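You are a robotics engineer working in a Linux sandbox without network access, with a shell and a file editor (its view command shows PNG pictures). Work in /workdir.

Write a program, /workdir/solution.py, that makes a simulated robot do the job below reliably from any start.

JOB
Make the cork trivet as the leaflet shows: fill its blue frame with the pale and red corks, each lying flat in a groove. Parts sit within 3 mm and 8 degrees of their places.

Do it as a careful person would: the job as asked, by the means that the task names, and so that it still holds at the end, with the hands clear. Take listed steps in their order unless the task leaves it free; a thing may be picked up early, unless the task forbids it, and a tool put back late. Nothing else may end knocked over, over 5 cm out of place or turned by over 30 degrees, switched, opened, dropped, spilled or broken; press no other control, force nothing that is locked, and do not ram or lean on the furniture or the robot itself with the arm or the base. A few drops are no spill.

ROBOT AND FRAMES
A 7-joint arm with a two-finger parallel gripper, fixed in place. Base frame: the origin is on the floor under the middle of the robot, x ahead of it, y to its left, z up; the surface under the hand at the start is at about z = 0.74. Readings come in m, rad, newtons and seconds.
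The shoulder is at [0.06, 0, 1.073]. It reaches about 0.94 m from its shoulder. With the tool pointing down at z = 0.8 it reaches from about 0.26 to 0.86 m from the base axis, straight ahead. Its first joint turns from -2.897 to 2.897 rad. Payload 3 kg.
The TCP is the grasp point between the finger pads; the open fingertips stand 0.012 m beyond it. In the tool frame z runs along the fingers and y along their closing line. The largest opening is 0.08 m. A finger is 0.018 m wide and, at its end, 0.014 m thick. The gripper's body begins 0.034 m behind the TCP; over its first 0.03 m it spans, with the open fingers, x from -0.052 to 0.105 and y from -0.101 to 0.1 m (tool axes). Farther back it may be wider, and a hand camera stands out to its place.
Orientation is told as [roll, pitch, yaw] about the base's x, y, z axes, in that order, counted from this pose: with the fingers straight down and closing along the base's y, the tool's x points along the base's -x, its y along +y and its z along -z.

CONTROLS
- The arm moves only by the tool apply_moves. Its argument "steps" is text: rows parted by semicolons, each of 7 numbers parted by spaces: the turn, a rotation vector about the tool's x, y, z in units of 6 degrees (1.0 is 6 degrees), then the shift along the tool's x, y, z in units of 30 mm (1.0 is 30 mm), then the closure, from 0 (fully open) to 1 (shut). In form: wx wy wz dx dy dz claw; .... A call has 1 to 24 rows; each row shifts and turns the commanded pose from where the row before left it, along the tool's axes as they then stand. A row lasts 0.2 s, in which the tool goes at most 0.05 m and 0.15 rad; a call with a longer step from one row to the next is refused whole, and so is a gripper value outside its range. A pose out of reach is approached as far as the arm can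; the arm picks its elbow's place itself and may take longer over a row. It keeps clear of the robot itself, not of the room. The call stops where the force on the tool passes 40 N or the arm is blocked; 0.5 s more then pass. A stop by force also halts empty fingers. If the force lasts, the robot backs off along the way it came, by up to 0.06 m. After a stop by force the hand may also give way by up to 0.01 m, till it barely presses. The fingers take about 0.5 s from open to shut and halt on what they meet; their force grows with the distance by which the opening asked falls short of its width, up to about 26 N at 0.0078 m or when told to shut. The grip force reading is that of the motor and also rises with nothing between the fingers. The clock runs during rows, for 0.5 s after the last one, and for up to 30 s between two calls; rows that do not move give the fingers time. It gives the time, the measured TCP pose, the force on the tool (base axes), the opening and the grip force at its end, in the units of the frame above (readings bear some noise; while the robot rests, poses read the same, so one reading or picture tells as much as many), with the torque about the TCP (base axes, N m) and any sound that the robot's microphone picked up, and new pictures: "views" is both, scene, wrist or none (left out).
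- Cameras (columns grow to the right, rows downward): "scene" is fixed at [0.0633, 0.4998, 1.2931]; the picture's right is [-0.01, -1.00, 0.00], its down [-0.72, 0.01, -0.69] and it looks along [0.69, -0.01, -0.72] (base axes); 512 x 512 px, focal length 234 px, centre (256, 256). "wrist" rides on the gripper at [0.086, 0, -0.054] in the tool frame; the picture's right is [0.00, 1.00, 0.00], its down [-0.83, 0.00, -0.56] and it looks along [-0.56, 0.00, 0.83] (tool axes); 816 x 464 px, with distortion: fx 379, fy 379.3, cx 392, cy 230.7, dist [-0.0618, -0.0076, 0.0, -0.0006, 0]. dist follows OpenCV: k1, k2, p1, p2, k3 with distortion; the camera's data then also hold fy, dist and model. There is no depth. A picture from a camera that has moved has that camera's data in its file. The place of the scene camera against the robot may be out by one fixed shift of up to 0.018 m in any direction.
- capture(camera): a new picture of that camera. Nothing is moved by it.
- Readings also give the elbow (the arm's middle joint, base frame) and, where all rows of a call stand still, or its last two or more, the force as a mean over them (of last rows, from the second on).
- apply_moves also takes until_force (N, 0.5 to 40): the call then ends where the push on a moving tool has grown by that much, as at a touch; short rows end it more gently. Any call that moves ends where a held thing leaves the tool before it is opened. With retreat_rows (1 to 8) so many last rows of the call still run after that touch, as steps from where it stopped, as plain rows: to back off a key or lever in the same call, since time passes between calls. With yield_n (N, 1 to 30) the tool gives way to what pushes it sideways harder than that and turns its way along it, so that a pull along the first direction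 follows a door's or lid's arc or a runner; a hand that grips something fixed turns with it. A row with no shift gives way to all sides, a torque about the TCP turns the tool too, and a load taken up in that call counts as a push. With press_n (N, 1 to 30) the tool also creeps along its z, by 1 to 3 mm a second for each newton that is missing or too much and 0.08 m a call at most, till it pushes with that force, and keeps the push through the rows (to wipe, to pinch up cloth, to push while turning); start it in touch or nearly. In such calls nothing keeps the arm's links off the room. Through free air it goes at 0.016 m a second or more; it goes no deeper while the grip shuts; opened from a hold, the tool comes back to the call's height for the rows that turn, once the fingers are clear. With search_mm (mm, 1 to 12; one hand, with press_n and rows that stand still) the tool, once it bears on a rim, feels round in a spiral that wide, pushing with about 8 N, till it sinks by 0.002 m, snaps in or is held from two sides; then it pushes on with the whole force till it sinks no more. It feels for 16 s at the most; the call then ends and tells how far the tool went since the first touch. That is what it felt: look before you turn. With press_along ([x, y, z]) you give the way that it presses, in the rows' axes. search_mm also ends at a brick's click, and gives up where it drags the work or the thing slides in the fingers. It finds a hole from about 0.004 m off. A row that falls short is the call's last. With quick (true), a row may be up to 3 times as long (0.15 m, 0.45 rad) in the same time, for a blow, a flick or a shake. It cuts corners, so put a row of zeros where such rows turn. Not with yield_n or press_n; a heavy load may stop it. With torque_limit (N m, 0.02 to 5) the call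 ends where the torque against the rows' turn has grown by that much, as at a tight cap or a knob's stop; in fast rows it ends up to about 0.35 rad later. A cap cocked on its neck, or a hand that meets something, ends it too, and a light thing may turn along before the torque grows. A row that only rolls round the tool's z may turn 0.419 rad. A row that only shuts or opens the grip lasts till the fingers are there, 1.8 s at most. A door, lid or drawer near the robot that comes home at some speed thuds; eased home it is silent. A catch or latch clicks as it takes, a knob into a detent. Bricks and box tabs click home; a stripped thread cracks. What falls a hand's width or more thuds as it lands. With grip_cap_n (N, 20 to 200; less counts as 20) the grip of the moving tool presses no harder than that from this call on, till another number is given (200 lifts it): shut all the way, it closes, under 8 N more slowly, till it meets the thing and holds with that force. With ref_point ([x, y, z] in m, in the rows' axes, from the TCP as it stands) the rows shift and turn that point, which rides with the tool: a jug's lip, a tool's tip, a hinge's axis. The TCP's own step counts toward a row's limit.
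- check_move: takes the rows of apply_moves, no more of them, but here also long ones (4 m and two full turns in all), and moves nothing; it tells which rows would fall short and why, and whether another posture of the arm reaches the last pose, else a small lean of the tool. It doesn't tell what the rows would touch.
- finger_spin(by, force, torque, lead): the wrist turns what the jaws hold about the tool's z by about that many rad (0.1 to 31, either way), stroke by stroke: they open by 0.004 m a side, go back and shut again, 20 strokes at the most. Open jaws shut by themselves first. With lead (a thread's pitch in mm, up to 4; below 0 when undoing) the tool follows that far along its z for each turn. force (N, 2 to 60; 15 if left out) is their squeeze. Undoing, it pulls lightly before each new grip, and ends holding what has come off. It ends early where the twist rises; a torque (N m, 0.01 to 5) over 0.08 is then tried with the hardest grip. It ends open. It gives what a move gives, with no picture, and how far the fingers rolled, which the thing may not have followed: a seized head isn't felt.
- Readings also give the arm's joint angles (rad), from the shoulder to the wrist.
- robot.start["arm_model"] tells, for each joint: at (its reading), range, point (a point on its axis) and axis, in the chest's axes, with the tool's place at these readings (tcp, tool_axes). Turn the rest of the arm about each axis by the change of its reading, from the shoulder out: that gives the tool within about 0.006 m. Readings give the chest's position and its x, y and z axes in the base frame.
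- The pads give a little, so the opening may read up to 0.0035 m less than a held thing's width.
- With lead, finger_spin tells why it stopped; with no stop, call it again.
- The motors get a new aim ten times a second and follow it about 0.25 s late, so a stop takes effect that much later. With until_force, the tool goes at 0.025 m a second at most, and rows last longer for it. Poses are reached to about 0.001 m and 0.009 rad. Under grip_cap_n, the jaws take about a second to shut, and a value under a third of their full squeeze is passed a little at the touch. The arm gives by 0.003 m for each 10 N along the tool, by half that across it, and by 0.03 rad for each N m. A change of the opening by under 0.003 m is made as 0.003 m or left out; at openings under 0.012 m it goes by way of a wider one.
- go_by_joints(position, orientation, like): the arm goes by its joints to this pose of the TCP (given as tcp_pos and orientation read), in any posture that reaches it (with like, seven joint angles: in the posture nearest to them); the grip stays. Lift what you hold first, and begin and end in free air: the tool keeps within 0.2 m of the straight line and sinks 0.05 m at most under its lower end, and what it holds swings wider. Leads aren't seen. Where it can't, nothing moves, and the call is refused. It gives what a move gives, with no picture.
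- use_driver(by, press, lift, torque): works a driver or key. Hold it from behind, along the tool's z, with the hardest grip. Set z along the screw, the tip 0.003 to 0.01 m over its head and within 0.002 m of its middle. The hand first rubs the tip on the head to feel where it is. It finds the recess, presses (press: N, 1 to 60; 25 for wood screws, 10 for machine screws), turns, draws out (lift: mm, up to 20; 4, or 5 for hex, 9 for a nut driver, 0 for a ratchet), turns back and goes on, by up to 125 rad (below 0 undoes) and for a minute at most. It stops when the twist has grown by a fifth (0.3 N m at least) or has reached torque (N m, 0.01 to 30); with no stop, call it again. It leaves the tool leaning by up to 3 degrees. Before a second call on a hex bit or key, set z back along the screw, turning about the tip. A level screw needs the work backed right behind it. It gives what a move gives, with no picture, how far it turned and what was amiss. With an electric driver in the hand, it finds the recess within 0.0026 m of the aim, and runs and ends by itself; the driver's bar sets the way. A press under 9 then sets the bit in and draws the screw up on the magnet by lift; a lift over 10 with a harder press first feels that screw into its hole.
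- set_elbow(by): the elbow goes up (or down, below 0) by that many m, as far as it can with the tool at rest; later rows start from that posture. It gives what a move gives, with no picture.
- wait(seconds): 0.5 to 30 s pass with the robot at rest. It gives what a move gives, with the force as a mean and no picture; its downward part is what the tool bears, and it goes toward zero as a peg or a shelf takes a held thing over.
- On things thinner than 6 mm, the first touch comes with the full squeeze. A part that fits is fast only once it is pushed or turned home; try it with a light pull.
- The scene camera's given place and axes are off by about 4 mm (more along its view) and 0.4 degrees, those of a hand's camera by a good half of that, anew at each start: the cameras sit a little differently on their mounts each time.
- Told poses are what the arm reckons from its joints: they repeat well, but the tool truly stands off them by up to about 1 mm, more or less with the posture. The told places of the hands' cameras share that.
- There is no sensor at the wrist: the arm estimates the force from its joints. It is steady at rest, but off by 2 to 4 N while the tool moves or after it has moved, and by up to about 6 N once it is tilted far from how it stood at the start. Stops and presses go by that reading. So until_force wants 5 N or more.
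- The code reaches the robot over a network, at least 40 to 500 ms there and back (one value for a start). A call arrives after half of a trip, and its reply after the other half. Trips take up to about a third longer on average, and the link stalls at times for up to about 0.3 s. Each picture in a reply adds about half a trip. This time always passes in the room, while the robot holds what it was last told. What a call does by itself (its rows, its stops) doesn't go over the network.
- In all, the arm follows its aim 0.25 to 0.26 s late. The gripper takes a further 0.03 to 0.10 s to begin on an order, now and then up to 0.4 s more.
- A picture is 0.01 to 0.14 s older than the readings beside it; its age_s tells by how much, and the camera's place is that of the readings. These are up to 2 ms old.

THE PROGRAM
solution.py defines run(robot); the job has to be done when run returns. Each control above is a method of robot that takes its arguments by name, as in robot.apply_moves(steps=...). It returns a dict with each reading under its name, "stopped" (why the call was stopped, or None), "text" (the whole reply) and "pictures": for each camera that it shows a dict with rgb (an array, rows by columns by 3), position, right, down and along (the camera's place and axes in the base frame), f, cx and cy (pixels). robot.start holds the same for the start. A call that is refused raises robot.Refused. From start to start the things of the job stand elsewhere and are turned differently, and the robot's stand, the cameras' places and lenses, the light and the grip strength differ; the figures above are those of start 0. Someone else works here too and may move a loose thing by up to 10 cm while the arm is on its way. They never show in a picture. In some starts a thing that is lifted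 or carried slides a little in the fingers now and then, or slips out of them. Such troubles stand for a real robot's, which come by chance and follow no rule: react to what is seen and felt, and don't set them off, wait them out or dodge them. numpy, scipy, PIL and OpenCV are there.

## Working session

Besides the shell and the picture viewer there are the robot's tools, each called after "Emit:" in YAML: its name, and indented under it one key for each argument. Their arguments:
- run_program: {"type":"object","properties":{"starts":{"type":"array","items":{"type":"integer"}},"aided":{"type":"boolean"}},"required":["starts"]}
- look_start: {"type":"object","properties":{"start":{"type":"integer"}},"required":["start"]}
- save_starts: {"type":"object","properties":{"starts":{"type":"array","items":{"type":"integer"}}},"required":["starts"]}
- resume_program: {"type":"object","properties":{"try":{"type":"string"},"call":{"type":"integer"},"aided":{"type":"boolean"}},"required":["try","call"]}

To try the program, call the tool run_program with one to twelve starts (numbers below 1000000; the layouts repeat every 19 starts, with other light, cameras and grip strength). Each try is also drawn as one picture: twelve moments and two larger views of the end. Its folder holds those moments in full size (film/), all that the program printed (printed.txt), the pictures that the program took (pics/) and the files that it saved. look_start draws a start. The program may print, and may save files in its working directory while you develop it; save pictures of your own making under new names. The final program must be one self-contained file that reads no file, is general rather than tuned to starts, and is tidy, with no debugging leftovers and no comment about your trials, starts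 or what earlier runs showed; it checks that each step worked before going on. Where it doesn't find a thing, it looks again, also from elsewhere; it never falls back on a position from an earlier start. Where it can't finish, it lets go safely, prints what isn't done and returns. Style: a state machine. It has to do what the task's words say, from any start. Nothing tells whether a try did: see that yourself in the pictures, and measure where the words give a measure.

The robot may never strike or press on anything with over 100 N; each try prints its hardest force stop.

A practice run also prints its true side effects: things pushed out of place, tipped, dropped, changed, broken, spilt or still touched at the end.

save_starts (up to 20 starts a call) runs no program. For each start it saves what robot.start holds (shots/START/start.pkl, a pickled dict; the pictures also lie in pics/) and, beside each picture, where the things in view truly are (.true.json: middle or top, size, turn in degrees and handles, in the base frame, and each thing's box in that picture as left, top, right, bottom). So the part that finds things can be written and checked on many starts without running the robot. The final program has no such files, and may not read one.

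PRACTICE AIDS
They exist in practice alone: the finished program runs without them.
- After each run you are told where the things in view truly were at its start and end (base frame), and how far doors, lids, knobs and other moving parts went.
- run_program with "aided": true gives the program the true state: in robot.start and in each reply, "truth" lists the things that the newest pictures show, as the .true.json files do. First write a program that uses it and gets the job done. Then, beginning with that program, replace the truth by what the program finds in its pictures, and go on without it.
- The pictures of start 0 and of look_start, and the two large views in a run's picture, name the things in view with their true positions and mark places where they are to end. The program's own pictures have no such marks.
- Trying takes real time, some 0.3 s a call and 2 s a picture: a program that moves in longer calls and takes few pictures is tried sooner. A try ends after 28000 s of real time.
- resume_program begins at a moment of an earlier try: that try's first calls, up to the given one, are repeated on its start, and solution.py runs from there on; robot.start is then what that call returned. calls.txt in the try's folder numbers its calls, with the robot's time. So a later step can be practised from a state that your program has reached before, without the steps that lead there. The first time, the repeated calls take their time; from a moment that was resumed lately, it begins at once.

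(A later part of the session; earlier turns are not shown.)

```bash
cd /workdir; sed -n '/^\[212\]/,$p' runs/022_start36/trace.txt | cut -c1-200 | head -130; ls runs/022_start36 runs/022_start36/film
```

```text
[212] state put_aside
[216] state choose
[216] state approach
[217] grip sides pale [0.3808 0.4399 0.751 ] [-27.   0.  -0.] moved [ 0.4 -0.7  0. ] 6.8 6.5
[217] state grasp
[220] gap 0.0208
[221] state carry
[222] state aim
[222] aim (array([0.1, 0.7, 0.6]), np.float64(0.3))
[222] frame [-0.3  0.5  0. ] -0.14 False
[222] state lay
[223] lay 6 None 13.8 [-0.3  0.1  0.8]
[225] state check
[225] frame [0.  0.8 0. ] 0.06 False
[225] check 0.86 19.3 2.8
[225] state choose
[225] state roll
[226] roll [0.8882 0.1694 0.751 ] [ 31. -14.  29.] 12.4
[229] state choose
[229] state roll
[230] roll [0.8752 0.1672 0.751 ] [30. -9. 24.] 13.1
[233] state choose
[233] state approach
[234] grip sides pale [0.8605 0.1636 0.751 ] [100. -10.   0.] moved [-2.2 -0.8  0. ] 6.8 1.2
[234] state grasp
[237] gap 0.0208
[238] state carry
[239] state aim
[239] aim (array([ 0.5,  0.7, -0.1]), np.float64(0.5))
[239] frame [-0.1  0.1  0. ] -0.16 False
[239] state lay
[240] lay 6 None 15.8 [0.6 0.2 0.5]
[242] state check
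[242] frame [0.7 0.4 0. ] -0.08 False
[242] check 0.79 23.9 13.2
[242] state choose
[242] state inspect
[245] inspect 3 [ 0.2 -0.   0. ] 0.01
[245] groove 0 True 0.87 19.1 0.9 False
[245] groove 1 True 0.99 18.6 0.6 False
[245] groove 2 True 1.0 18.5 0.7 False
[245] groove 3 True 0.99 18.7 0.1 False
[245] groove 4 True 0.99 19.3 4.4 False
[245] groove 5 True 1.0 18.6 1.4 False
[245] groove 6 True 0.94 18.6 0.9 False
[245] groove 7 True 0.98 19.0 0.3 False
[245] groove 8 True 1.0 18.4 2.5 False
[245] groove 9 True 0.99 18.8 2.2 False
[245] groove 10 True 0.94 18.7 1.5 False
[245] groove 11 True 1.0 18.5 1.5 False
[245] groove 12 True 0.85 19.0 3.0 False
[245] groove 13 True 0.99 18.9 0.5 False
[245] groove 14 True 1.0 18.5 0.3 False
[245] groove 15 False 1.0 18.5 0.4 False
[245] groove 16 False 0.0 18.0 0.0 True
[245] groove 17 False 0.0 18.0 0.0 True
[245] stray pale False 0.0 None
[245] stray red False 0.0 None
[245] state choose
[245] state approach
[246] grip ends red [0.3603 0.6119 0.751 ] [-6.  0.  0.] moved [ 0.5 -1.3  0. ] 6.5 14.5
[246] state grasp
[249] gap 0.0465
[250] state carry
[252] state aim
[252] aim (array([ 0.9,  0.8, -1.3]), np.float64(0.1))
[252] frame [-0.2  0.3  0. ] 0.0 False
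[252] state lay
[253] lay 7 None 8.8 [-0.3 -0.4 -0.5]
[255] state check
[255] frame [-0.2  0.4  0. ] -0.01 False
[255] check 0.97 20.1 2.3
[255] state choose
[255] state shove
[260] state choose
[260] state inspect
[263] inspect 3 [-0.1  0.1  0. ] 0.05
[263] groove 0 True 1.0 18.5 0.5 False
[263] groove 1 True 1.0 18.3 0.6 False
[263] groove 2 True 0.99 18.6 1.2 False
[263] groove 3 True 0.99 18.3 1.4 False
[263] groove 4 True 0.97 18.6 0.5 False
[263] groove 5 True 1.0 18.2 0.5 False
[263] groove 6 True 0.93 18.5 0.8 False
[263] groove 7 True 1.0 18.3 0.2 False
[263] groove 8 True 1.0 18.0 1.3 False
[263] groove 9 True 1.0 18.4 1.4 False
[263] groove 10 True 0.93 18.4 1.4 False
[263] groove 11 True 1.0 18.2 0.4 False
[263] groove 12 True 0.97 18.0 0.2 False
[263] groove 13 True 0.99 18.4 0.4 False
[263] groove 14 True 1.0 18.1 0.8 False
[263] groove 15 True 1.0 18.2 0.7 False
[263] groove 16 True 1.0 18.2 2.3 False
[263] groove 17 False 0.01 23.5 15.1 True
[263] stray pale False 0.0 None
[263] stray red False 0.0 None
[263] state choose
[263] state shove
[269] state choose
[269] state inspect
[272] inspect 3 [ 0.2 -0.3  0. ] -0.03
[272] groove 0 True 0.99 18.4 0.3 False
[272] groove 1 True 1.0 18.3 0.8 False
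[272] groove 2 True 0.99 18.4 1.0 False
[272] groove 3 True 0.99 18.5 0.1 False
[272] groove 4 True 0.97 18.9 3.4 False
[272] groove 5 True 1.0 18.2 0.8 False
[272] groove 6 True 0.9 18.6 0.3 False
[272] groove 7 True 1.0 18.4 0.0 False
[272] groove 8 True 1.0 18.1 0.9 False
[272] groove 9 True 1.0 18.4 0.9 False
[272] groove 10 True 0.96 18.5 0.5 False
[272] groove 11 True 0.99 18.5 0.9 False
[272] groove 12 True 0.96 18.6 1.4 False
[272] groove 13 True 0.97 18.9 0.2 False
[272] groove 14 True 1.0 18.2 0.5 False
[272] groove 15 True 0.99 18.8 0.0 False
[272] groove 16 True 1.0 18.4 2.7 False
[272] groove 17 False 0.01 23.5 15.1 True
[272] stray pale False 0.0 None
[272] stray red False 0.0 None
[272] state choose
[272] state shove
[277] state choose
[277] state inspect
[280] inspect 3 [0.1 0.2 0. ] 0.02
[280] groove 0 True 0.99 18.7 0.0 False
[280] groove 1 True 1.0 18.6 0.6 False
[280] groove 2 True 0.97 18.8 0.5 False
runs/022_start36:
calls.txt
film
film.png
log.pkl
pics
printed.txt
solution.py
trace.txt

runs/022_start36/film:
00_0s.png
01_36s.png
02_74s.png
03_128s.png
04_181s.png
05_255s.png
06_354s.png
07_492s.png
08_646s.png
09_798s.png
10_937s.png
11_1059s.png
```

```bash
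cd /workdir; cat src/70_plan.py
```

```text
# ----------------------------------------------------------------------------------- planning

BY_ENDS, BY_SIDES = "ends", "sides"
GRIP_WIDTH = {BY_ENDS: CORK_LENGTH, BY_SIDES: 2 * CORK_RADIUS}
# How far the cork's axis lies beyond the fingertips.  Shallow grips let it sink into its groove
# while the fingers stay over its neighbours.
GRIP_LEAD = {BY_ENDS: 0.005, BY_SIDES: -0.003}
GRIP_PLAY, RELEASE_PLAY = 0.010, 0.005
HOVER, CARRY_HEIGHT, SHOVE = 0.055, 0.050, 0.008

# The hand's body, the box and the camera on it, and the wrist, as (low, high) in tool axes.
BODY_BOXES = [((-0.022, -0.102, -0.100), (0.022, 0.102, -0.034)),
              ((-0.032, -0.070, -0.160), (0.032, 0.070, -0.064)),
              ((-0.053, -0.024, -0.095), (0.0, 0.024, -0.034)),
              ((0.0, -0.024, -0.125), (0.108, 0.024, -0.038)),
              ((-0.052, -0.052, -0.300), (0.052, 0.052, -0.100))]
WRIST_RADIUS = 0.08


@dataclass(eq=False)
class Groove:
    step: int
    colour: str
    x: float
    y: float
    filled: bool = False

    def cork(self, frame):
        """The cork as it is to lie here."""
        return lying_cork(self.colour, frame.to_world(np.array([self.x, self.y, 0])),
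                          frame.yaw + (np.pi / 2 if self.colour == RED else 0), FLOOR_HEIGHT)


def leaflet_grooves():
    """The grooves in the order of the leaflet's steps: row by row from +y, pale before red."""
    cells = [(2, PALE, -1, 1), (2, PALE, 1, 1), (3, RED, 0, 1), (4, PALE, 0, 0), (5, RED, -1, 0), (5, RED, 1, 0),
             (6, PALE, -1, -1), (6, PALE, 1, -1), (7, RED, 0, -1)]
    return [Groove(step, colour, (i + side * (colour == RED)) * CELL_PITCH, (j + side * (colour == PALE)) * CELL_PITCH)
            for step, colour, i, j in cells for side in (0.25, -0.25)]


@dataclass
class Grip:
    """A way to take a cork."""
    cork: Cork
    kind: str
    pose: Pose
    cost: float

    def opening(self):
        return GRIP_WIDTH[self.kind] + GRIP_PLAY

    def way_in(self):
        return [self.pose.backed(distance) for distance in (HOVER, 0.012, 0)]

    def held(self):
        """The cork in tool axes."""
        axes = self.pose.axes()
        return self.cork.carried(axes.T, -axes.T @ self.pose.position)

    def following(self, cork):
        """The same grip on the cork as it is now seen to lie."""
        turn = wrap(yaw_of(cork.axis) - yaw_of(self.cork.axis), np.pi) if cork.slope() < 1.0 else 0.0
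        turned = replace(self.pose, yaw=self.pose.yaw + turn)
        return replace(self, cork=cork, pose=turned.placing(self.held().centre, cork.centre))

    def resembles(self, other):
        return (np.linalg.norm(self.cork.centre - other.cork.centre) < 0.02
                and abs(self.pose.angles() - other.pose.angles()).max() < 0.15)


def box_distance(points, boxes, most=0.025):
    """Least distance of the points from the boxes, but no more than `most`."""
    low, high = np.array(boxes).transpose(1, 0, 2)[..., None]
    points = points.T.copy()
    points = points.compress(((points > low.min(0) - most) & (points < high.max(0) + most)).all(0), axis=1)
    over = np.maximum(low - points, points - high)
    return float((np.linalg.norm(np.maximum(over, 0), axis=1) + np.minimum(over.max(1), 0)).min(initial=most))


class Scene:
    """What is known to stand on the table, and which poses and paths keep clear of it."""

    def __init__(self, arm, frame, leaflet, table):
        self.arm, self.frame, self.leaflet, self.table = arm, frame, leaflet, table
        self.leaflet_points = leaflet.solid()
        self.grooves = leaflet_grooves()
        self.loose = []

    def seated(self):
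        return [groove.cork(self.frame) for groove in self.grooves if groove.filled]

    def on_bare_table(self, points):
        return (self.table.inside(points) > 0.002) & (self.frame.distance(points) > 0)

    def astray(self):
        """The loose corks that lie in the frame, on it or against it."""
        return [cork for cork in self.loose if cork.raised() and self.frame.distance(cork.centre) < CORK_LENGTH / 2]

    def propped(self):
        """The loose corks that are propped up in an open groove of their colour."""
        seats = [groove.cork(self.frame) for groove in self.grooves if not groove.filled]
        return [cork for cork in self.loose if cork.propped() and any(
            seat.colour == cork.colour and np.linalg.norm(cork.centre - seat.centre) < 0.012
            and abs(cork.axis @ seat.axis) > 0.92 for seat in seats)]

    def small_things(self, without=()):
        """Points on the frame's top and on the corks."""
        spread = np.linspace(-FRAME_HALF, FRAME_HALF, 42)
        top = np.stack(np.meshgrid(spread, spread), -1).reshape(-1, 2)
        heights = np.where(abs(top).max(1) > FRAME_INNER_HALF - 0.004, FRAME_HEIGHT, DIVIDER_HEIGHT)
        corks = [cork.surface(9, 24) for cork in self.seated() + self.loose if cork not in without]
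        return np.concatenate([self.frame.to_world(np.column_stack([top, heights])), *corks])

    def room(self, pose):
        """Distance of the hand and the wrist from the leaflet, the wall and the next tables' things."""
        axes, wrist = pose.axes(), self.arm.wrist(pose)[0]
        boxes = BODY_BOXES + finger_boxes(FULL_OPENING)
        corners = np.concatenate([box_corners(*box) for box in boxes]) @ axes.T + pose.position
        back, left = self.table.to_local(corners).T
        beyond_ends = np.maximum(left - self.table.high[1], self.table.low[1] - left)[corners[:, 2] < TABLE_Z + 0.2]
        return min(box_distance((self.leaflet_points - pose.position) @ axes, boxes),
                   np.linalg.norm(self.leaflet_points - wrist, axis=1).min() - WRIST_RADIUS,
                   self.table.high[0] - max(back.max(), self.table.to_local(wrist)[0] + WRIST_RADIUS),
                   0.04 - beyond_ends.max(initial=-1))

    @staticmethod
    def finger_room(pose, gap, things):
        """Distance of the fingers from the table and the small things; the body counts 4 mm larger."""
        axes = pose.axes()
        local = (things - pose.position) @ axes
        distances = []
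        for boxes, extra in ((finger_boxes(gap), 0.0), (BODY_BOXES, 0.004)):
            lowest = (np.concatenate([box_corners(*box) for box in boxes]) @ axes[2]).min() + pose.position[2] - TABLE_Z
            distances.append(min(lowest, box_distance(local, boxes)) - extra)
        return min(distances)

    def allows(self, pose, margin=0.008):
        return self.arm.spare_reach(pose) > 0 and self.room(pose) > margin

    def paths(self, start, goal, via):
        """Ways to `goal`: straight, then along the table's front, then higher up with the hand upright."""
        def drawn_back(pose, distance):
            beyond = self.table.to_local(pose.position)[0] - self.table.to_local(self.leaflet.foot)[0] + distance
            return self.arm.eased(pose.shifted(-max(beyond, 0) * heading(self.table.yaw)))

        def upright(pose):
            return self.arm.eased(Pose(pose.position, pose.yaw))

        ends = [(drawn_back(start, distance), drawn_back(goal, distance)) for distance in (0.06, 0.10, 0.14, 0.19)]
        yield [*via, goal]
        for first, last in ends:
            yield from ([first, *via, goal], [*via, last, goal], [first, *via, last, goal])
        for lift, (first, last) in itertools.product((0.0, 0.03, 0.10, 0.25), ends):
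            level = max(start.position[2], goal.position[2]) + lift
            up, out, back, over = (pose.shifted(UP * (level - pose.position[2])) for pose in (start, first, last, goal))
            yield [up, out, upright(out), upright(back), back, over, goal]

    def route(self, start, goal, via=()):
        """The first clear way to `goal`, or None."""
        things, gap = self.small_things(), self.arm.gap()
        margin = min(0.009, self.room(start), self.room(goal)) - 0.001
        play = min(0.011, self.finger_room(start, gap, things), self.finger_room(goal, gap, things)) - 0.001
        slack = min(0.001, self.arm.spare_reach(start), self.arm.spare_reach(goal)) - 0.001
        for path in self.paths(start, goal, via):
            poses = (pose for a, b in zip([start, *path], path) for pose in a.steps_to(b, 0.02, 0.15))
            if all(self.arm.spare_reach(pose) > slack and self.room(pose) > margin
                   and self.finger_room(pose, gap, things) > play for pose in poses):
                return path
        return None

    def leeway(self, poses, opening, things):
        """By how much the poses are within reach and clear of all else, beyond the least that is safe."""
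        leeway = min(self.arm.spare_reach(pose) for pose in poses)
        if leeway > -0.02:
            leeway = min(leeway, *(self.finger_room(pose, opening, things) - 0.0015 for pose in poses))
        if leeway > -0.02:
            leeway = min(leeway, *(self.room(pose) - 0.007 for pose in poses))
        return leeway

    def grips(self, cork, leaning=False):
        """The free grips by the ends or the sides; with `leaning`, by the sides with the hand leaning lengthwise."""
        things, slope = self.small_things([cork]), np.arcsin(cork.axis[2])
        pitches = np.radians([0, 12, -12, 22, -22, -32, -42])
        for flip in (0, 1) if cork.slope() < 0.8 else ():
            yaw, rise = yaw_of(cork.axis) + flip * np.pi, slope * (1 - 2 * flip)
            if leaning:
                ways = [(BY_SIDES, offset, yaw, 0.0, pitch, abs(pitch) + 50 * abs(offset))
                        for pitch in pitches for offset in (0, 0.012, -0.012)]
            else:
                ways = [(BY_ENDS, 0, yaw - np.pi / 2, rise, pitch, abs(pitch)) for pitch in pitches]
                ways += [(BY_SIDES, 0, yaw, roll, rise, 0.3 + 3 * abs(roll)) for roll in np.radians([0, 10, -10])]
            for kind, offset, *angles, cost in ways:
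                pose = Pose(cork.centre + offset * cork.axis, *angles).backed(TIP_BEYOND_TCP + GRIP_LEAD[kind])
                pose = self.arm.unwound(pose)
                grip = Grip(cork, kind, pose, cost + 0.1 * abs(self.arm.wrist(pose)[1]))
                leeway = self.leeway(grip.way_in(), grip.opening(), things)
                if leeway > 0.0005:
                    tightness = 80 * max(0.0045 - leeway, 0) + 30 * max(0.02 - self.room(pose), 0)
                    yield replace(grip, cost=grip.cost + tightness)

    def stroke_way(self, cork, spot):
        """The way, across a cork or else along it, that leads towards a spot and is not barred."""
        things, across = np.concatenate([self.small_things([cork]), self.leaflet_points]), unit(np.cross(UP, cork.axis))

        def promise(way):
            moved = cork.carried(np.eye(3), 0.012 * way)
            barred = moved.contains(things).any() or self.frame.distance(moved.surface()).min() < 0
            return way @ unit(spot - cork.centre) + 0.3 * abs(way @ across) - 3 * barred

        return max((across, -across, cork.axis, -cork.axis), key=promise)

    def rolling_stroke(self, cork, way, values):
        """Poses in which one open fingertip comes down on a cork's top, rolls or draws it that way, and rises.

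        `values` are the hand's yaw, roll and pitch, the finger's side, and its place along the cork.
        """
        *angles, side, along = values
        pose = self.arm.unwound(Pose(cork.centre, *angles))
        corners = box_corners(*finger_boxes(FULL_OPENING)[0]) * [1, np.copysign(1, side), 1]
        tip = np.average(corners, 0, np.exp(-corners @ pose.axes()[2] / 0.001))
        touch = pose.placing(tip, cork.centre + CORK_RADIUS * UP + along * cork.axis - 0.003 * way)
        course = ((0, 0.008), (0, 0), (0.005, -0.003), (0.03, -0.003), (0.04, 0.012))
        return [touch.shifted(UP * 0.008).backed(0.035),
                *(touch.shifted(ahead * way + up * UP) for ahead, up in course)]

    def best_rolling_stroke(self, cork, dice):
        """The stroke with most leeway that brings a cork towards free ground, refined from random ones; or None."""
        spots = self.free_spots(cork.centre)
        if cork.raised() or not spots:
            return None
        way, things = self.stroke_way(cork, spots[0]), self.small_things([cork])
        things = things[np.linalg.norm(things - cork.centre, axis=1) < 0.2]
        yaw_now = self.arm.pose().yaw
        low, high = np.array([yaw_now - 3.5, -0.25, -0.9, -1, -0.014]), np.array([yaw_now + 3.5, 0.25, 0.5, 1, 0.014])

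        def worth(values):
            stroke = self.rolling_stroke(cork, way, values)
            leeway = self.leeway(stroke, FULL_OPENING, things)
            return (5 * min(leeway, 0.002) + min(leeway, 0.01) - 0.3 * abs(values[4])
                    - 0.002 * (abs(values[2]) + abs(stroke[0].yaw - yaw_now)))

        found = sorted(dice.uniform(low, high, (1200, 5)), key=worth)[-6:]
        for spread in np.geomspace(1.0, 0.1, 9):
            changes = spread * dice.normal(size=(15, 5)) * [0.2, 0.07, 0.12, 0, 0.005]
            found = [max([values, *np.clip(values + changes, low, high)], key=worth) for values in found]
        stroke = self.rolling_stroke(cork, way, max(found, key=worth))
        return stroke if self.leeway(stroke, FULL_OPENING, things) > -0.001 else None

    def shoves(self, cork):
        """Free strokes (start, end) of the shut fingertips that shift a cork a little, the most promising first."""
        things, surface = self.small_things([cork]), cork.surface(25, 36)
        near = np.concatenate([things, self.leaflet_points])
        downhill, strokes = yaw_of(cork.axis if cork.axis[2] < 0 else -cork.axis), []
        for quarter in range(4):
            way = heading(downhill + quarter * np.pi / 2)
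            gain = np.linalg.norm(near - cork.centre - 0.02 * way, axis=1).min()
            gain += quarter == 0 and cork.slope() > 0.08
            for depth, turn in itertools.product((0.009, 0.006, 0.004), range(4)):
                tip_z = surface[:, 2].max() - depth
                ahead = ((surface[surface[:, 2] > tip_z] - cork.centre) @ way).min() - (0.0145 if turn % 2 else 0.009)
                touch = at_height(cork.centre + ahead * way, tip_z + TIP_BEYOND_TCP - TABLE_Z)
                start, end = (self.arm.unwound(Pose(touch + along * way, yaw_of(way) + turn * np.pi / 2))
                              for along in (-0.006, SHOVE))
                if all(self.allows(pose) and self.finger_room(pose, 0.0, things) > 0.0012
                       for pose in (start.backed(0.04), start, end)):
                    strokes.append((gain, start, end))
                    break
        return [stroke[1:] for stroke in sorted(strokes, key=lambda stroke: -stroke[0])]

    def ways_to_lay(self, held, target):
        """Free poses that bring the cork `held` (in tool axes) to `target`, the most upright first."""
        below = unit(UP - held.axis[2] * held.axis)
        in_tool = np.array([held.axis, below, np.cross(held.axis, below)])
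        ways = []
        for sign, lean in itertools.product((1, -1), np.radians([0, 7, -7, 14, -14, 21, -21])):
            axis = sign * target.axis
            down = Rotation.from_rotvec(lean * axis).apply(-UP)
            axes = np.column_stack([axis, down, np.cross(axis, down)]) @ in_tool
            yaw, roll, pitch = Rotation.from_matrix(axes @ FINGERS_DOWN).as_euler("ZXY")
            pose = self.arm.unwound(Pose(target.centre, yaw, roll, -pitch).placing(held.centre, target.centre))
            if abs(roll) < 0.2 and all(self.allows(pose.shifted(UP * lift), 0.007) for lift in (0.002, HOVER + 0.015)):
                ways.append((abs(lean) + 0.03 * abs(self.arm.wrist(pose)[1]), pose))
        return [pose for _, pose in sorted(ways, key=lambda way: way[0])]

    def free_spots(self, near):
        """Places to put a cork down where any grip can take it again, the nearest first."""
        foot = self.table.to_local(self.leaflet.foot)[0]
        spots = np.array([self.table.to_world(back, left, CORK_RADIUS)
                          for back in np.arange(self.table.low[0] + 0.06, foot - 0.05, 0.015)
                          for left in np.arange(self.table.low[1] + 0.12, self.table.high[1] - 0.12, 0.015)])
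        free = self.frame.distance(spots) + 0.01
        for cork in self.loose:
            free = np.minimum(free, np.linalg.norm(spots - cork.centre, axis=1) - CORK_LENGTH / 2)
        costs = (np.linalg.norm(spots - near, axis=1) + 20 * np.maximum(0.06 - free, 0)
                 + 5 * np.maximum(self.table.to_local(spots)[:, 0] - foot + 0.125, 0)
                 + 5 * np.maximum(np.linalg.norm((spots - self.arm.shoulder)[:, :2], axis=1) - 0.72, 0))
        return [spots[k] for k in np.argsort(costs)[:60] if free[k] > 0.03]

    def lowest_release(self, pose, gap):
        """The pose, raised until the fingers clear the frame and the corks in it."""
        things = self.small_things()
        for lift in np.arange(0.0008, 0.04, 0.0005):
            if min(self.finger_room(pose.shifted(UP * lift), g, things) for g in (gap, gap + RELEASE_PLAY)) > 0.0012:
                break
        return pose.shifted(UP * lift)
```

```bash
cd /workdir; cat src/50_corks.py; python3 dev/logs.py show 022_start36 "[255,256,257,258,260,319]" 3; python3 dev/logs.py calls 022_start36 254 262 | cut -c1-220
```

```text
# ---------------------------------------------------------------------------------- the corks

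@dataclass(eq=False)
class Cork:
    colour: str
    centre: np.ndarray
    axis: np.ndarray
    trust: float = 0.0

    def height(self):
        return self.centre[2] - TABLE_Z

    def slope(self):
        return float(np.arcsin(min(abs(self.axis[2]), 1.0)))

    def raised(self):
        """Whether it does anything else than lie on the table."""
        return self.height() > CORK_RADIUS + 0.0035

    def propped(self):
        """Whether it lies too high and too steep to be flat in a groove."""
        return self.slope() > 0.09 and self.height() > FLOOR_HEIGHT + CORK_RADIUS + 0.0025

    def carried(self, turn, shift):
        return Cork(self.colour, turn @ self.centre + shift, turn @ self.axis)

    def contains(self, points):
        along = (points - self.centre) @ self.axis
        return (abs(along) < CORK_LENGTH / 2) & (((points - self.centre) ** 2).sum(-1) - along ** 2 < CORK_RADIUS ** 2)

    def overlaps(self, other):
        along = np.linspace(-1, 1, 7)[:, None] * (CORK_LENGTH / 2 - CORK_RADIUS)
        cores = [cork.centre + along * cork.axis for cork in (self, other)]
        return np.linalg.norm(cores[0][:, None] - cores[1], axis=2).min() < 1.5 * CORK_RADIUS

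    def rim_points(self, first, along, angles):
        """Points on the mantle; `first` is the direction of angle zero."""
        second = np.cross(self.axis, first)
        return (self.centre + along[:, None] * self.axis
                + CORK_RADIUS * (np.cos(angles)[:, None] * first + np.sin(angles)[:, None] * second))

    def surface(self, rings=9, spokes=12):
        first = unit(np.cross(self.axis, UP if self.slope() < 1.2 else heading(0.0)))
        along, angles = np.meshgrid(np.linspace(-0.5, 0.5, rings) * CORK_LENGTH, np.arange(spokes) * 2 * np.pi / spokes)
        return self.rim_points(first, along.ravel(), angles.ravel())

    def hull(self, margin=0.0):
        """The rims of its ends, set out by a margin."""
        rims = self.surface(2, 24) - self.centre
        ends = np.outer(rims @ self.axis, self.axis)
        return self.centre + rims + margin * (unit(ends) + unit(rims - ends))

    def silhouette(self, eye, count=12):
        """Points of the outline as seen from `eye`, and the outline's direction at each."""
        lengthwise = (eye - self.centre) @ self.axis
        sideways = eye - self.centre - lengthwise * self.axis + 1e-9
        grazing = np.arccos(min(CORK_RADIUS / np.linalg.norm(sideways), 0.99))
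        spread = np.linspace(-0.9, 0.9, count)
        along, angles = [spread * CORK_LENGTH / 2] * 2, [np.full(count, grazing), np.full(count, -grazing)]
        for end in (-1, 1):
            face_shows = end * lengthwise > CORK_LENGTH / 2
            along.append(np.full(count, end * CORK_LENGTH / 2))
            angles.append(np.pi + spread * (np.pi - grazing) * 0.9 if face_shows else spread * grazing * 0.9)
        along, angles = np.concatenate(along), np.concatenate(angles)
        points = self.rim_points(unit(sideways), along, angles)
        directions = np.cross(self.axis, points - self.centre) / CORK_RADIUS
        directions[:2 * count] = self.axis
        endways = abs(unit(np.cross(directions, points - eye)) @ self.axis) > np.sqrt(0.5)
        inward = np.where(endways[:, None], np.cross(self.axis, directions), -np.sign(along)[:, None] * self.axis)
        return points + CORK_CHAMFER * inward, directions


def lying_cork(colour, point, yaw, base=0.0):
    return Cork(colour, at_height(point, base + CORK_RADIUS), heading(yaw))


def cork_outline(view, cork, count=12):
    points, directions = cork.silhouette(view.origin, count)
    pixels = view.project(points)
    normals = unit((view.project(points + 0.0005 * directions) - pixels)[:, ::-1] * [-1, 1] + 1e-9)
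    outward = ((pixels - view.project(cork.centre)) * normals).sum(1)
    return points, pixels, normals * np.where(outward < 0, -1, 1)[:, None]


def cork_marks(view, cork, shifts, turns, reach, above):
    """Offsets of the edges found along a cork's outline, how each motion changes them, and which were sought."""
    points, pixels, normals = cork_outline(view, cork)
    in_sight = view.shows(pixels, 4) & (points[:, 2] > TABLE_Z + above)
    offsets, good = find_edges(view, cork.colour, pixels, normals, reach)
    motions = [np.broadcast_to(shift, points.shape) for shift in shifts]
    motions += [np.cross(turn, points - cork.centre) for turn in turns]
    slopes = np.column_stack([((view.project(points + 0.01 * motion) - pixels) * normals).sum(1) / 0.01
                              for motion in motions])
    return offsets[good & in_sight], slopes[good & in_sight], in_sight


def fit_cork(views, cork, shifts, turns, reaches=(6, 4, 2, 2), above=-np.inf):
    """Fit a cork's outline in the views, as far as it lies higher than `above` over the table.

    Rows of `shifts` and `turns` are the ways in which it is free, each as long as is likely.
    Returns the cork, the share of its outline in sight that agrees, and the share in sight.
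    """
    shifts, turns = np.reshape(shifts, (-1, 3)), np.reshape(turns, (-1, 3))
    guess, amounts = cork, np.zeros(len(shifts) + len(turns))
    for reach in (*reaches, None):
        marks = [cork_marks(view, cork, shifts, turns, reach or 2, above) for view in views]
        offsets, slopes, in_sight = map(np.concatenate, zip(*marks))
        if reach is None or len(offsets) < 6:
            return cork, float((abs(offsets) < 1.5).sum() / max(in_sight.sum(), 12)), float(in_sight.mean())
        change = np.zeros_like(amounts)
        for scale in (reach, reach / 2, reach / 3, reach / 3):
            weighted = slopes.T / (1 + ((offsets - slopes @ change) / scale) ** 2)
            change = np.linalg.solve(weighted @ slopes + np.eye(len(amounts)), weighted @ offsets - amounts)
        amounts = amounts + change
        cork = Cork(guess.colour, guess.centre + amounts[:len(shifts)] @ shifts,
                    Rotation.from_rotvec(amounts[len(shifts):] @ turns).apply(guess.axis))


LEVEL_SHIFTS = np.array([[0.01, 0, 0], [0, 0.01, 0]])
MOST_IN_A_PATCH = 6


def cork_pixels(view, cork):
    """The part of the picture that a cork covers."""
    cover = np.zeros(view.hidden.shape, np.uint8)
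    pixels = view.project(cork.hull())
    if pixels.min() > -1e3:
        cv2.fillConvexPoly(cover, cv2.convexHull(np.rint(pixels * 8).astype(np.int32)), 1, shift=3)
    return cover.astype(bool)


def colour_mask(view, colour):
    return looks(colour, cv2.GaussianBlur(view.rgb, (0, 0), 0.8)) & (view.hidden == 0)


def mask_at(mask, pixels):
    index = np.clip(np.rint(pixels), 0, np.array(mask.shape[::-1]) - 1).astype(int)
    return mask[index[..., 1], index[..., 0]]


def cover_share(view, cork, coloured, least_seen=0.7):
    """The share of a cork's place in the picture that shows its colour; None if too little is in sight."""
    rim = cork.silhouette(view.origin)[0] - cork.centre
    pixels = view.project(cork.centre + np.concatenate([0.85 * rim, 0.5 * rim]))
    seen = view.shows(pixels)
    return float(mask_at(coloured, pixels)[seen].mean()) if seen.mean() > least_seen else None


def refit_cork(view, cork, shifts, turns):
    """Fit a cork that may have slid in those ways, from several first guesses; None if it is not there."""
    guesses = [cork] + [replace(cork, centre=cork.centre + way * shift) for shift in shifts for way in (-2, 2)]
    guesses += [replace(cork, axis=Rotation.from_rotvec(way * turn).apply(cork.axis))
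                for turn in turns for way in (-2.5, 2.5)]
    fits = [fit_cork([view], guess, shifts, turns, (10, 6, 3, 2)) for guess in guesses]
    fits.append(fit_cork([view], cork, shifts, turns, (4, 3, 2)))
    coloured, options = colour_mask(view, cork.colour), []
    for fitted, agrees, _ in fits:
        oddness = (np.sum(((fitted.centre - cork.centre) @ np.linalg.pinv(shifts)) ** 2)
                   + np.sum((np.cross(cork.axis, fitted.axis) @ np.linalg.pinv(turns)) ** 2))
        if oddness < 25 and (cover_share(view, fitted, coloured, 0.2) or 0.0) > 0.8:
            options.append((agrees - 0.03 * oddness, fitted))
    return max(options, key=lambda option: option[0])[1] if options else None


def best_cover(view, coloured, unexplained, centres, shapes):
    """Of the corks `shapes`, each tried at all `centres`, those that best explain a coloured patch."""
    options = []
    for shape in shapes:
        rim = shape.silhouette(view.origin, 6)[0] - shape.centre
        margin = 0.002 * unit(rim)
        places = centres[:, None] + UP * (shape.centre[2] - centres[0, 2])
        inner = view.project(places + np.concatenate([rim - margin, rim / 2]))
        outer = view.project(places + rim + margin)
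        fill = np.where(view.shows(inner), 1.5 * mask_at(coloured, inner) + 0.5 * mask_at(unexplained, inner) - 1, 0.2)
        clear = view.shows(outer) & ~mask_at(unexplained, outer)
        score = fill.mean(1) + 0.6 * clear.mean(1)
        options.append((score.max(), replace(shape, centre=places[np.argmax(score), 0])))
    return [cork for _, cork in sorted(options, key=lambda option: -option[0])]


def find_corks(view, allowed, colours=(PALE, RED)):
    """Corks that lie or stand on the table where `allowed(points)` holds."""
    rows, columns = np.mgrid[0:view.size[1]:2, 0:view.size[0]:2]
    found = []
    for colour in colours:
        coloured = colour_mask(view, colour)
        spots = np.column_stack([columns[coloured[::2, ::2]], rows[coloured[::2, ::2]]])
        if not len(spots):
            continue
        rays = view.rays(spots)
        depths = (TABLE_Z + CORK_RADIUS - view.origin[2]) / np.minimum(rays[:, 2], -0.05)
        places = view.origin + rays * depths[:, None]
        keep = allowed(places) & (rays[:, 2] < -0.3)
        spots, places = spots[keep], places[keep]
        _, first = np.unique(np.rint(places[:, :2] / 0.003), axis=0, return_index=True)
        spots, places = spots[first], places[first]
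        patches = mask_at(cv2.connectedComponents(coloured.astype(np.uint8))[1], spots)
        unexplained = coloured.copy()
        for patch in np.unique(patches):
            left = patches == patch
            for _ in range(MOST_IN_A_PATCH):
                if left.sum() <= 35:
                    break
                centres = places[left][::1 + left.sum() // 500]
                middle = centres.mean(0)
                shapes = [lying_cork(colour, middle, yaw) for yaw in np.radians(np.arange(0, 180, 15))]
                shapes.append(Cork(colour, at_height(middle, CORK_LENGTH / 2), UP))
                fits = [fit_cork([view], guess, LEVEL_SHIFTS, UP * 0.3)
                        for guess in best_cover(view, coloured, unexplained, centres, shapes)[:2]]
                cork, agrees, in_sight = max(fits, key=lambda fit: fit[1])
                cover = cork_pixels(view, cork)
                seen = cover & (view.hidden == 0)
                if (agrees < 0.55 or in_sight < 0.5 or not allowed(cork.centre) or not seen.any()
                        or coloured[seen].mean() < 0.8 or unexplained[seen].mean() < 0.5):
                    break
                found.append(replace(cork, trust=agrees * in_sight / np.linalg.norm(cork.centre - view.origin)))
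                unexplained &= cv2.dilate(cover.astype(np.uint8), np.ones((5, 5), np.uint8)) == 0
                left &= mask_at(unexplained, spots)
    return found


254 572.1 2   [0.5829, 0.2515, 0.7821] [0.0, -0.0, 0.52] gap 0.0521 0.1 [0.2, -0.2, 1.0]  
255 573.4 3  P [0.5837, 0.2515, 0.8216] [0.0, 0.0, 0.52] gap 0.0521 0.1 [-0.4, 0.0, -1.6]  
256 575.1 2   [0.5837, 0.2515, 0.8214] [0.0, 0.0, 0.52] gap 0.0 33.1 [-0.4, 0.0, -1.8]  
257 580.1 22   [0.5141, 0.3831, 0.8301] [0.0, 0.0, -3.14] gap 0.0 33.3 [0.4, -0.7, -1.4]  
258 582.9 10 F  [0.514, 0.3831, 0.7904] [0.0, 0.0, -3.14] gap 0.0 33.6 [0.0, 0.3, 2.8]  
259 584.3 4 F  [0.5, 0.3829, 0.7905] [0.0, 0.0, -3.14] gap 0.0 32.8 [0.9, 0.9, -0.7]  
260 585.6 3  P [0.4999, 0.3832, 0.8454] [0.0, 0.0, -3.14] gap 0.0 33.3 [0.9, 0.6, 0.7]  
261 588.6 10  P [0.5634, 0.2497, 0.8859] [0.0, 0.0, 1.99] gap 0.0799 0.2 [-0.5, -0.1, -0.7]  Traceback (most recent call last):
  File "/workdir/dev/logs.py", line 21, in <module>
    if sys.argv[1]=='show': show(sys.argv[2],eval(sys.argv[3]),*map(eval,sys.argv[4:]))
                            ~~~~^^^^^^^^^^^^^^^^^^^^^^^^^^^^^^^^^^^^^^^^^^^^^^^^^^^^^^^
  File "/workdir/dev/logs.py", line 14, in show
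    L=loadlog(x);im=tile([pic(L,i) for i in idx],n)
                          ~~~^^^^^
  File "/workdir/dev/logs.py", line 10, in pic
    im=unpack(L[i][2])['pictures']['wrist']['rgb'][...,::-1]
       ~~~~~~~~~~~~~~~~~~~~~~~~~~~^^^^^^^^^
KeyError: 'wrist'
```

View /workdir/runs/022_start36/film.png

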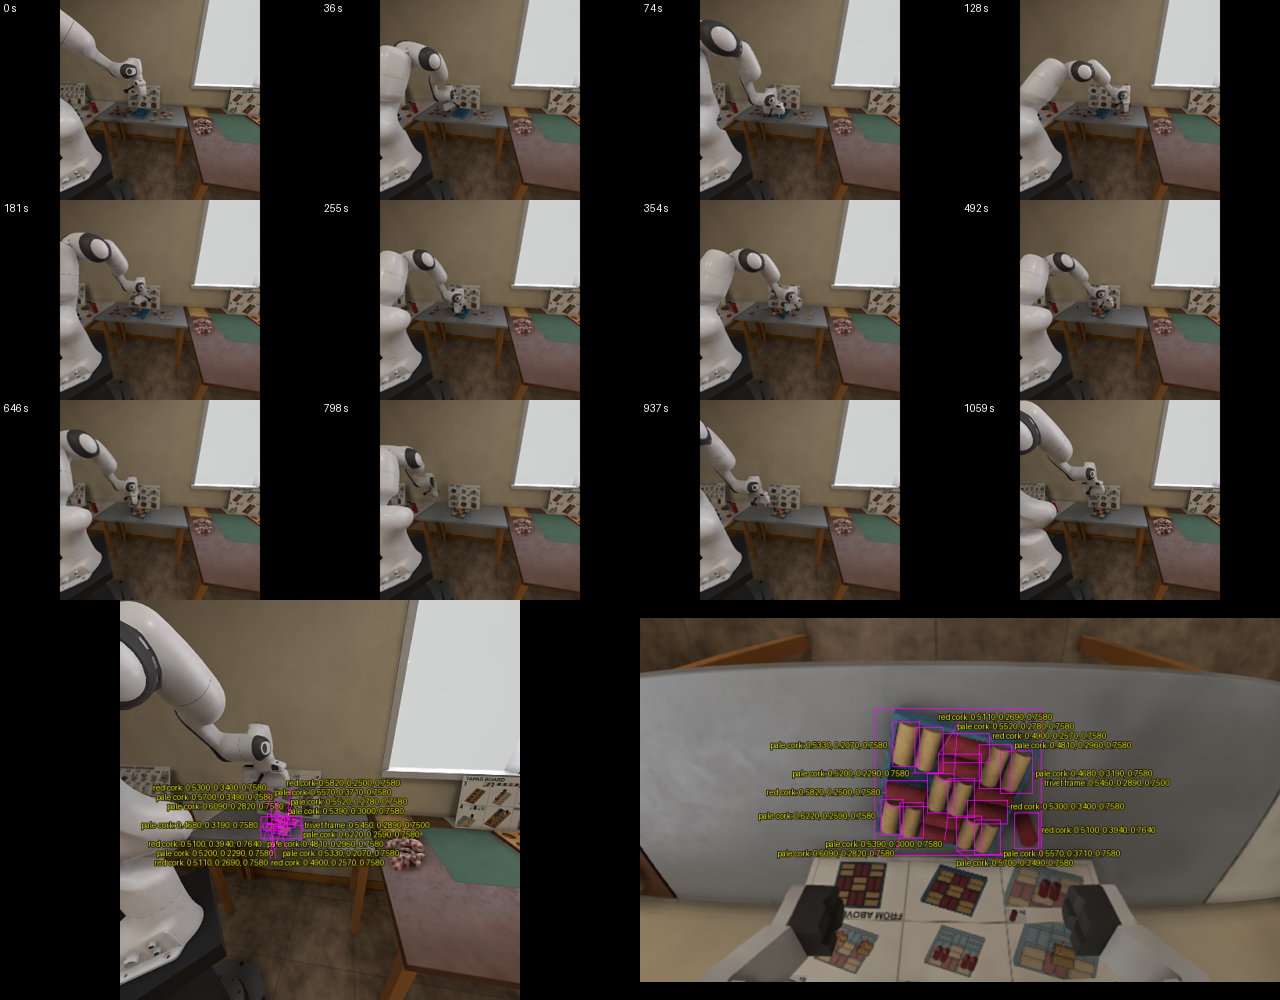

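```bash
cd /workdir; python3 dev/logs.py show 022_start36 "[260,263,269,277,293,320]" 2; python3 dev/logs.py calls 022_start36 262 320 | grep " F " | cut -c1-160; grep -n "shove" -A0 runs/022_start36/trace.txt | head; sed -n '/^\[312\] state shove/,$p' runs/022_start36/trace.txt | grep -v groove | head -50; cat src/60_arm.py
```

```text
267 608.9 10 F  [0.5078, 0.3823, 0.7906] [0.0, -0.0, 3.14] gap 0.0 32.8 [0.7, -1.1, -0.3]  
268 610.4 4 F  [0.493, 0.3829, 0.7903] [0.0, 0.0, 3.14] gap 0.0 32.8 [0.3, -0.5, -0.1]  
275 631.5 9 F  [0.475, 0.3565, 0.7893] [0.0, 0.0, 1.57] gap 0.0 22.6 [-0.1, -0.3, 0.4]  
276 633.0 4 F  [0.4747, 0.3697, 0.7895] [-0.0, -0.0, 1.57] gap 0.0 23.3 [0.6, -1.0, 0.0]  
283 652.8 9 F  [0.4747, 0.3609, 0.7893] [0.0, 0.0, 1.57] gap 0.0 23.2 [0.4, 0.1, 1.0]  
284 654.4 4 F  [0.4741, 0.3756, 0.7892] [0.0, 0.0, 1.57] gap 0.0 22.9 [0.4, -0.2, -0.1]  
291 671.5 9 F  [0.4485, 0.3962, 0.7896] [-0.0, 0.0, 0.0] gap 0.0 32.1 [0.2, 0.8, 0.1]  
292 673.0 4 F  [0.4628, 0.3958, 0.7895] [-0.0, 0.0, 0.0] gap 0.0 32.3 [-1.4, 0.8, -1.2]  
299 693.0 10 F  [0.4582, 0.3966, 0.7905] [0.0, 0.0, -0.0] gap 0.0 22.0 [-0.8, 0.3, -0.9]  
300 694.5 4 F  [0.4721, 0.3963, 0.7904] [0.0, 0.0, -0.0] gap 0.0 21.4 [-1.5, -0.7, -0.2]  
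307 714.1 9 F  [0.4666, 0.3961, 0.7898] [0.0, 0.0, 0.0] gap 0.0 31.1 [0.6, -0.8, -0.2]  
308 715.6 4 F  [0.4811, 0.396, 0.7896] [0.0, 0.0, 0.0] gap 0.0 32.2 [-0.5, 0.7, -0.1]  
315 735.7 10 F  [0.4766, 0.3959, 0.7903] [0.0, 0.0, -0.0] gap 0.0 31.6 [-0.7, -0.9, -0.1]  
316 737.1 4 F  [0.4902, 0.3958, 0.7898] [0.0, 0.0, -0.0] gap 0.0 31.8 [-1.0, -0.8, -0.6]  
497:[255] state shove
--
522:[263] state shove
--
547:[272] state shove
--
572:[280] state shove
--
597:[288] state shove
--
[312] state shove
[317] state choose
[317] state inspect
[320] inspect 3 [-0.1 -0.2  0. ] -0.0
[320] stray pale False 0.0 None
[320] stray red False 0.0 None
[320] state choose
[320] state search
[323] state choose
[323] state inspect
[326] inspect 3 [ 0.1 -0.1  0. ] 0.01
[326] stray pale False 0.0 None
[326] stray red False 0.0 None
[326] state choose
[326] state search
[332] state choose
[332] state inspect
[335] inspect 3 [ 0.1 -0.1  0. ] -0.0
[335] stray pale False 0.0 None
[335] stray red False 0.0 None
[335] state choose
[335] state search
[341] state choose
[341] state roll
[342] state choose
[342] state search
[345] state choose
[345] state inspect
[348] inspect 3 [-0.1  0.1  0. ] -0.0
[348] stray pale False 0.0 None
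[348] stray red False 0.0 None
[348] state choose
[348] state search
[354] state choose
[354] state inspect
[357] inspect 3 [-0.1 -0.3  0. ] -0.03
[357] stray pale False 0.0 None
[357] stray red False 0.0 None
[357] state choose
[357] state search
[363] state choose
[363] state roll
[364] state choose
[364] state search
[367] state choose
[367] state inspect
[370] inspect 3 [-0.   0.2  0. ] -0.02
[370] stray pale False 0.0 None
[370] stray red False 0.0 None
[370] state choose
# ------------------------------------------------------------------------------------ the arm

@dataclass
class Pose:
    """A pose of the tool.  With yaw zero the camera looks along the base's x; pitch leans the
    fingers away from the camera and roll tilts their closing line.  Yaw counts whole turns."""
    position: np.ndarray
    yaw: float
    roll: float = 0.0
    pitch: float = 0.0

    def axes(self):
        return Rotation.from_euler("ZXY", [self.yaw, self.roll, -self.pitch]).as_matrix() @ FINGERS_DOWN

    def angles(self):
        return np.array([self.yaw, self.roll, self.pitch])

    def shifted(self, shift):
        return replace(self, position=self.position + shift)

    def backed(self, distance):
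        return self.shifted(-distance * self.axes()[:, 2])

    def placing(self, tool_point, place):
        """The pose, turned like this one, that brings a point given in tool axes to `place`."""
        return replace(self, position=place - self.axes() @ tool_point)

    def steps_to(self, other, length, angle):
        """Evenly spaced poses that lead to `other`, at most that far apart."""
        shift, turn = other.position - self.position, other.angles() - self.angles()
        count = int(max(1, np.ceil(np.linalg.norm(shift) / length), np.ceil(abs(turn).sum() / angle)))
        return [Pose(self.position + shift * k / count, *(self.angles() + turn * k / count))
                for k in range(1, count + 1)]


class Arm:
    """Moves the tool through poses, and knows what it can reach."""
    ROW_SHIFT, ROW_TURN, MAX_ROWS = 0.03, np.radians(6), 24
    TOUCH_FORCE = 8.0

    def __init__(self, robot):
        self.robot, self.reply = robot, robot.start
        self.aim = measured_pose(self.reply)
        self.opening = self.reply["finger_gap"]
        model = self.reply["arm_model"]
        shoulder, elbow, wrist = (np.array(model["point"][k]) for k in (1, 3, 5))
        to_tool = np.array(model["tcp"]) - wrist
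        self.shoulder = shoulder + self.reply["chest position"]
        self.stretch = np.linalg.norm(elbow - shoulder) + np.linalg.norm(wrist - elbow) - 0.006
        self.wrist_behind = to_tool @ model["axis"][6]
        self.wrist_aside = np.linalg.norm(np.cross(to_tool, model["axis"][6]))
        self.twist_range = -np.array(model["range"][6])[::-1] + np.radians([9, -9])

    def gap(self):
        return self.reply["finger_gap"]

    def bearing(self, position):
        return yaw_of(position - self.shoulder)

    def pose(self):
        position, axes = self.aim
        yaw, roll, pitch = Rotation.from_matrix(axes @ FINGERS_DOWN).as_euler("ZXY")
        expected = self.bearing(position) - self.reply["joint angles"][6]
        return Pose(position, expected + wrap(yaw - expected), roll, -pitch)

    def unwound(self, pose):
        """The same pose, with its yaw in the turn that the last joint can make."""
        middle = self.bearing(pose.position) + self.twist_range.mean()
        return replace(pose, yaw=middle + wrap(pose.yaw - middle))

    def eased(self, pose):
        """The pose, turned back as far as the last joint needs."""
        twist = self.wrist(pose)[1]
        return replace(pose, yaw=pose.yaw + np.clip(twist, *(self.twist_range + [0.1, -0.1])) - twist)

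    def wrist(self, pose):
        """Where the wrist stands, and how far the last joint is turned."""
        axes = pose.axes()
        behind = pose.position - self.wrist_behind * axes[:, 2]
        x, y, _ = (self.shoulder - behind) @ axes
        roughly = pose.yaw - self.bearing(pose.position)
        return behind + self.wrist_aside * axes @ unit(np.array([x, y, 0])), roughly + wrap(np.arctan2(y, x) - roughly)

    def spare_reach(self, pose):
        """How far a pose lies within the arm's reach; the last joint's range counts 0.1 m a radian."""
        wrist, twist = self.wrist(pose)
        span = np.linalg.norm(wrist - self.shoulder)
        spare_twist = min(twist - self.twist_range[0], self.twist_range[1] - twist)
        return min(span - 0.25, self.stretch - span, 0.1 * spare_twist)

    def row(self, turn=(0, 0, 0), shift=(0, 0, 0)):
        values = [*np.divide(turn, self.ROW_TURN), *np.divide(shift, self.ROW_SHIFT), 1 - self.opening / FULL_OPENING]
        return " ".join(f"{value:.5f}" for value in values)

    def send(self, rows, goal, **options):
        """Run rows that lead to `goal`; tells whether the tool got there."""
        self.reply = self.robot.apply_moves(steps="; ".join(rows), **options)
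        position, axes = measured_pose(self.reply)
        shift, turn = position - goal[0], Rotation.from_matrix(axes @ goal[1].T).as_rotvec()
        arrived = not self.reply["stopped"] and np.linalg.norm(shift) < 0.004 and np.linalg.norm(turn) < 0.03
        trust = 0.2 if arrived else 1.0
        self.aim = goal[0] + trust * shift, Rotation.from_rotvec(trust * turn).as_matrix() @ goal[1]
        return arrived

    def move(self, path, look=False, feel=False, step=0.035):
        """Follow the poses; `look` ends with a picture, `feel` goes slowly and stops at a touch."""
        poses = [self.pose()]
        for pose in path:
            poses += poses[-1].steps_to(pose, 0.005 if feel else step, 0.13)
        poses = poses[1:] + poses[-1:]
        for first in range(0, len(poses), self.MAX_ROWS):
            rows, (position, axes) = [], self.aim
            for pose in poses[first:first + self.MAX_ROWS]:
                turn = Rotation.from_matrix(axes.T @ pose.axes()).as_rotvec()
                rows.append(self.row(turn, (pose.position - position) @ axes))
                position, axes = pose.position, pose.axes()
            options = {"until_force": self.TOUCH_FORCE} if feel else {}
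            if look and first + self.MAX_ROWS >= len(poses):
                options["views"] = "wrist"
            if not self.send(rows, (position, axes), **options):
                return False
        return True

    def set_opening(self, opening):
        self.opening = float(np.clip(opening, 0, FULL_OPENING))
        self.send([self.row()] * 2, self.aim)

    def look(self):
        self.send([self.row()], self.aim, views="wrist")
        return self.reply
```

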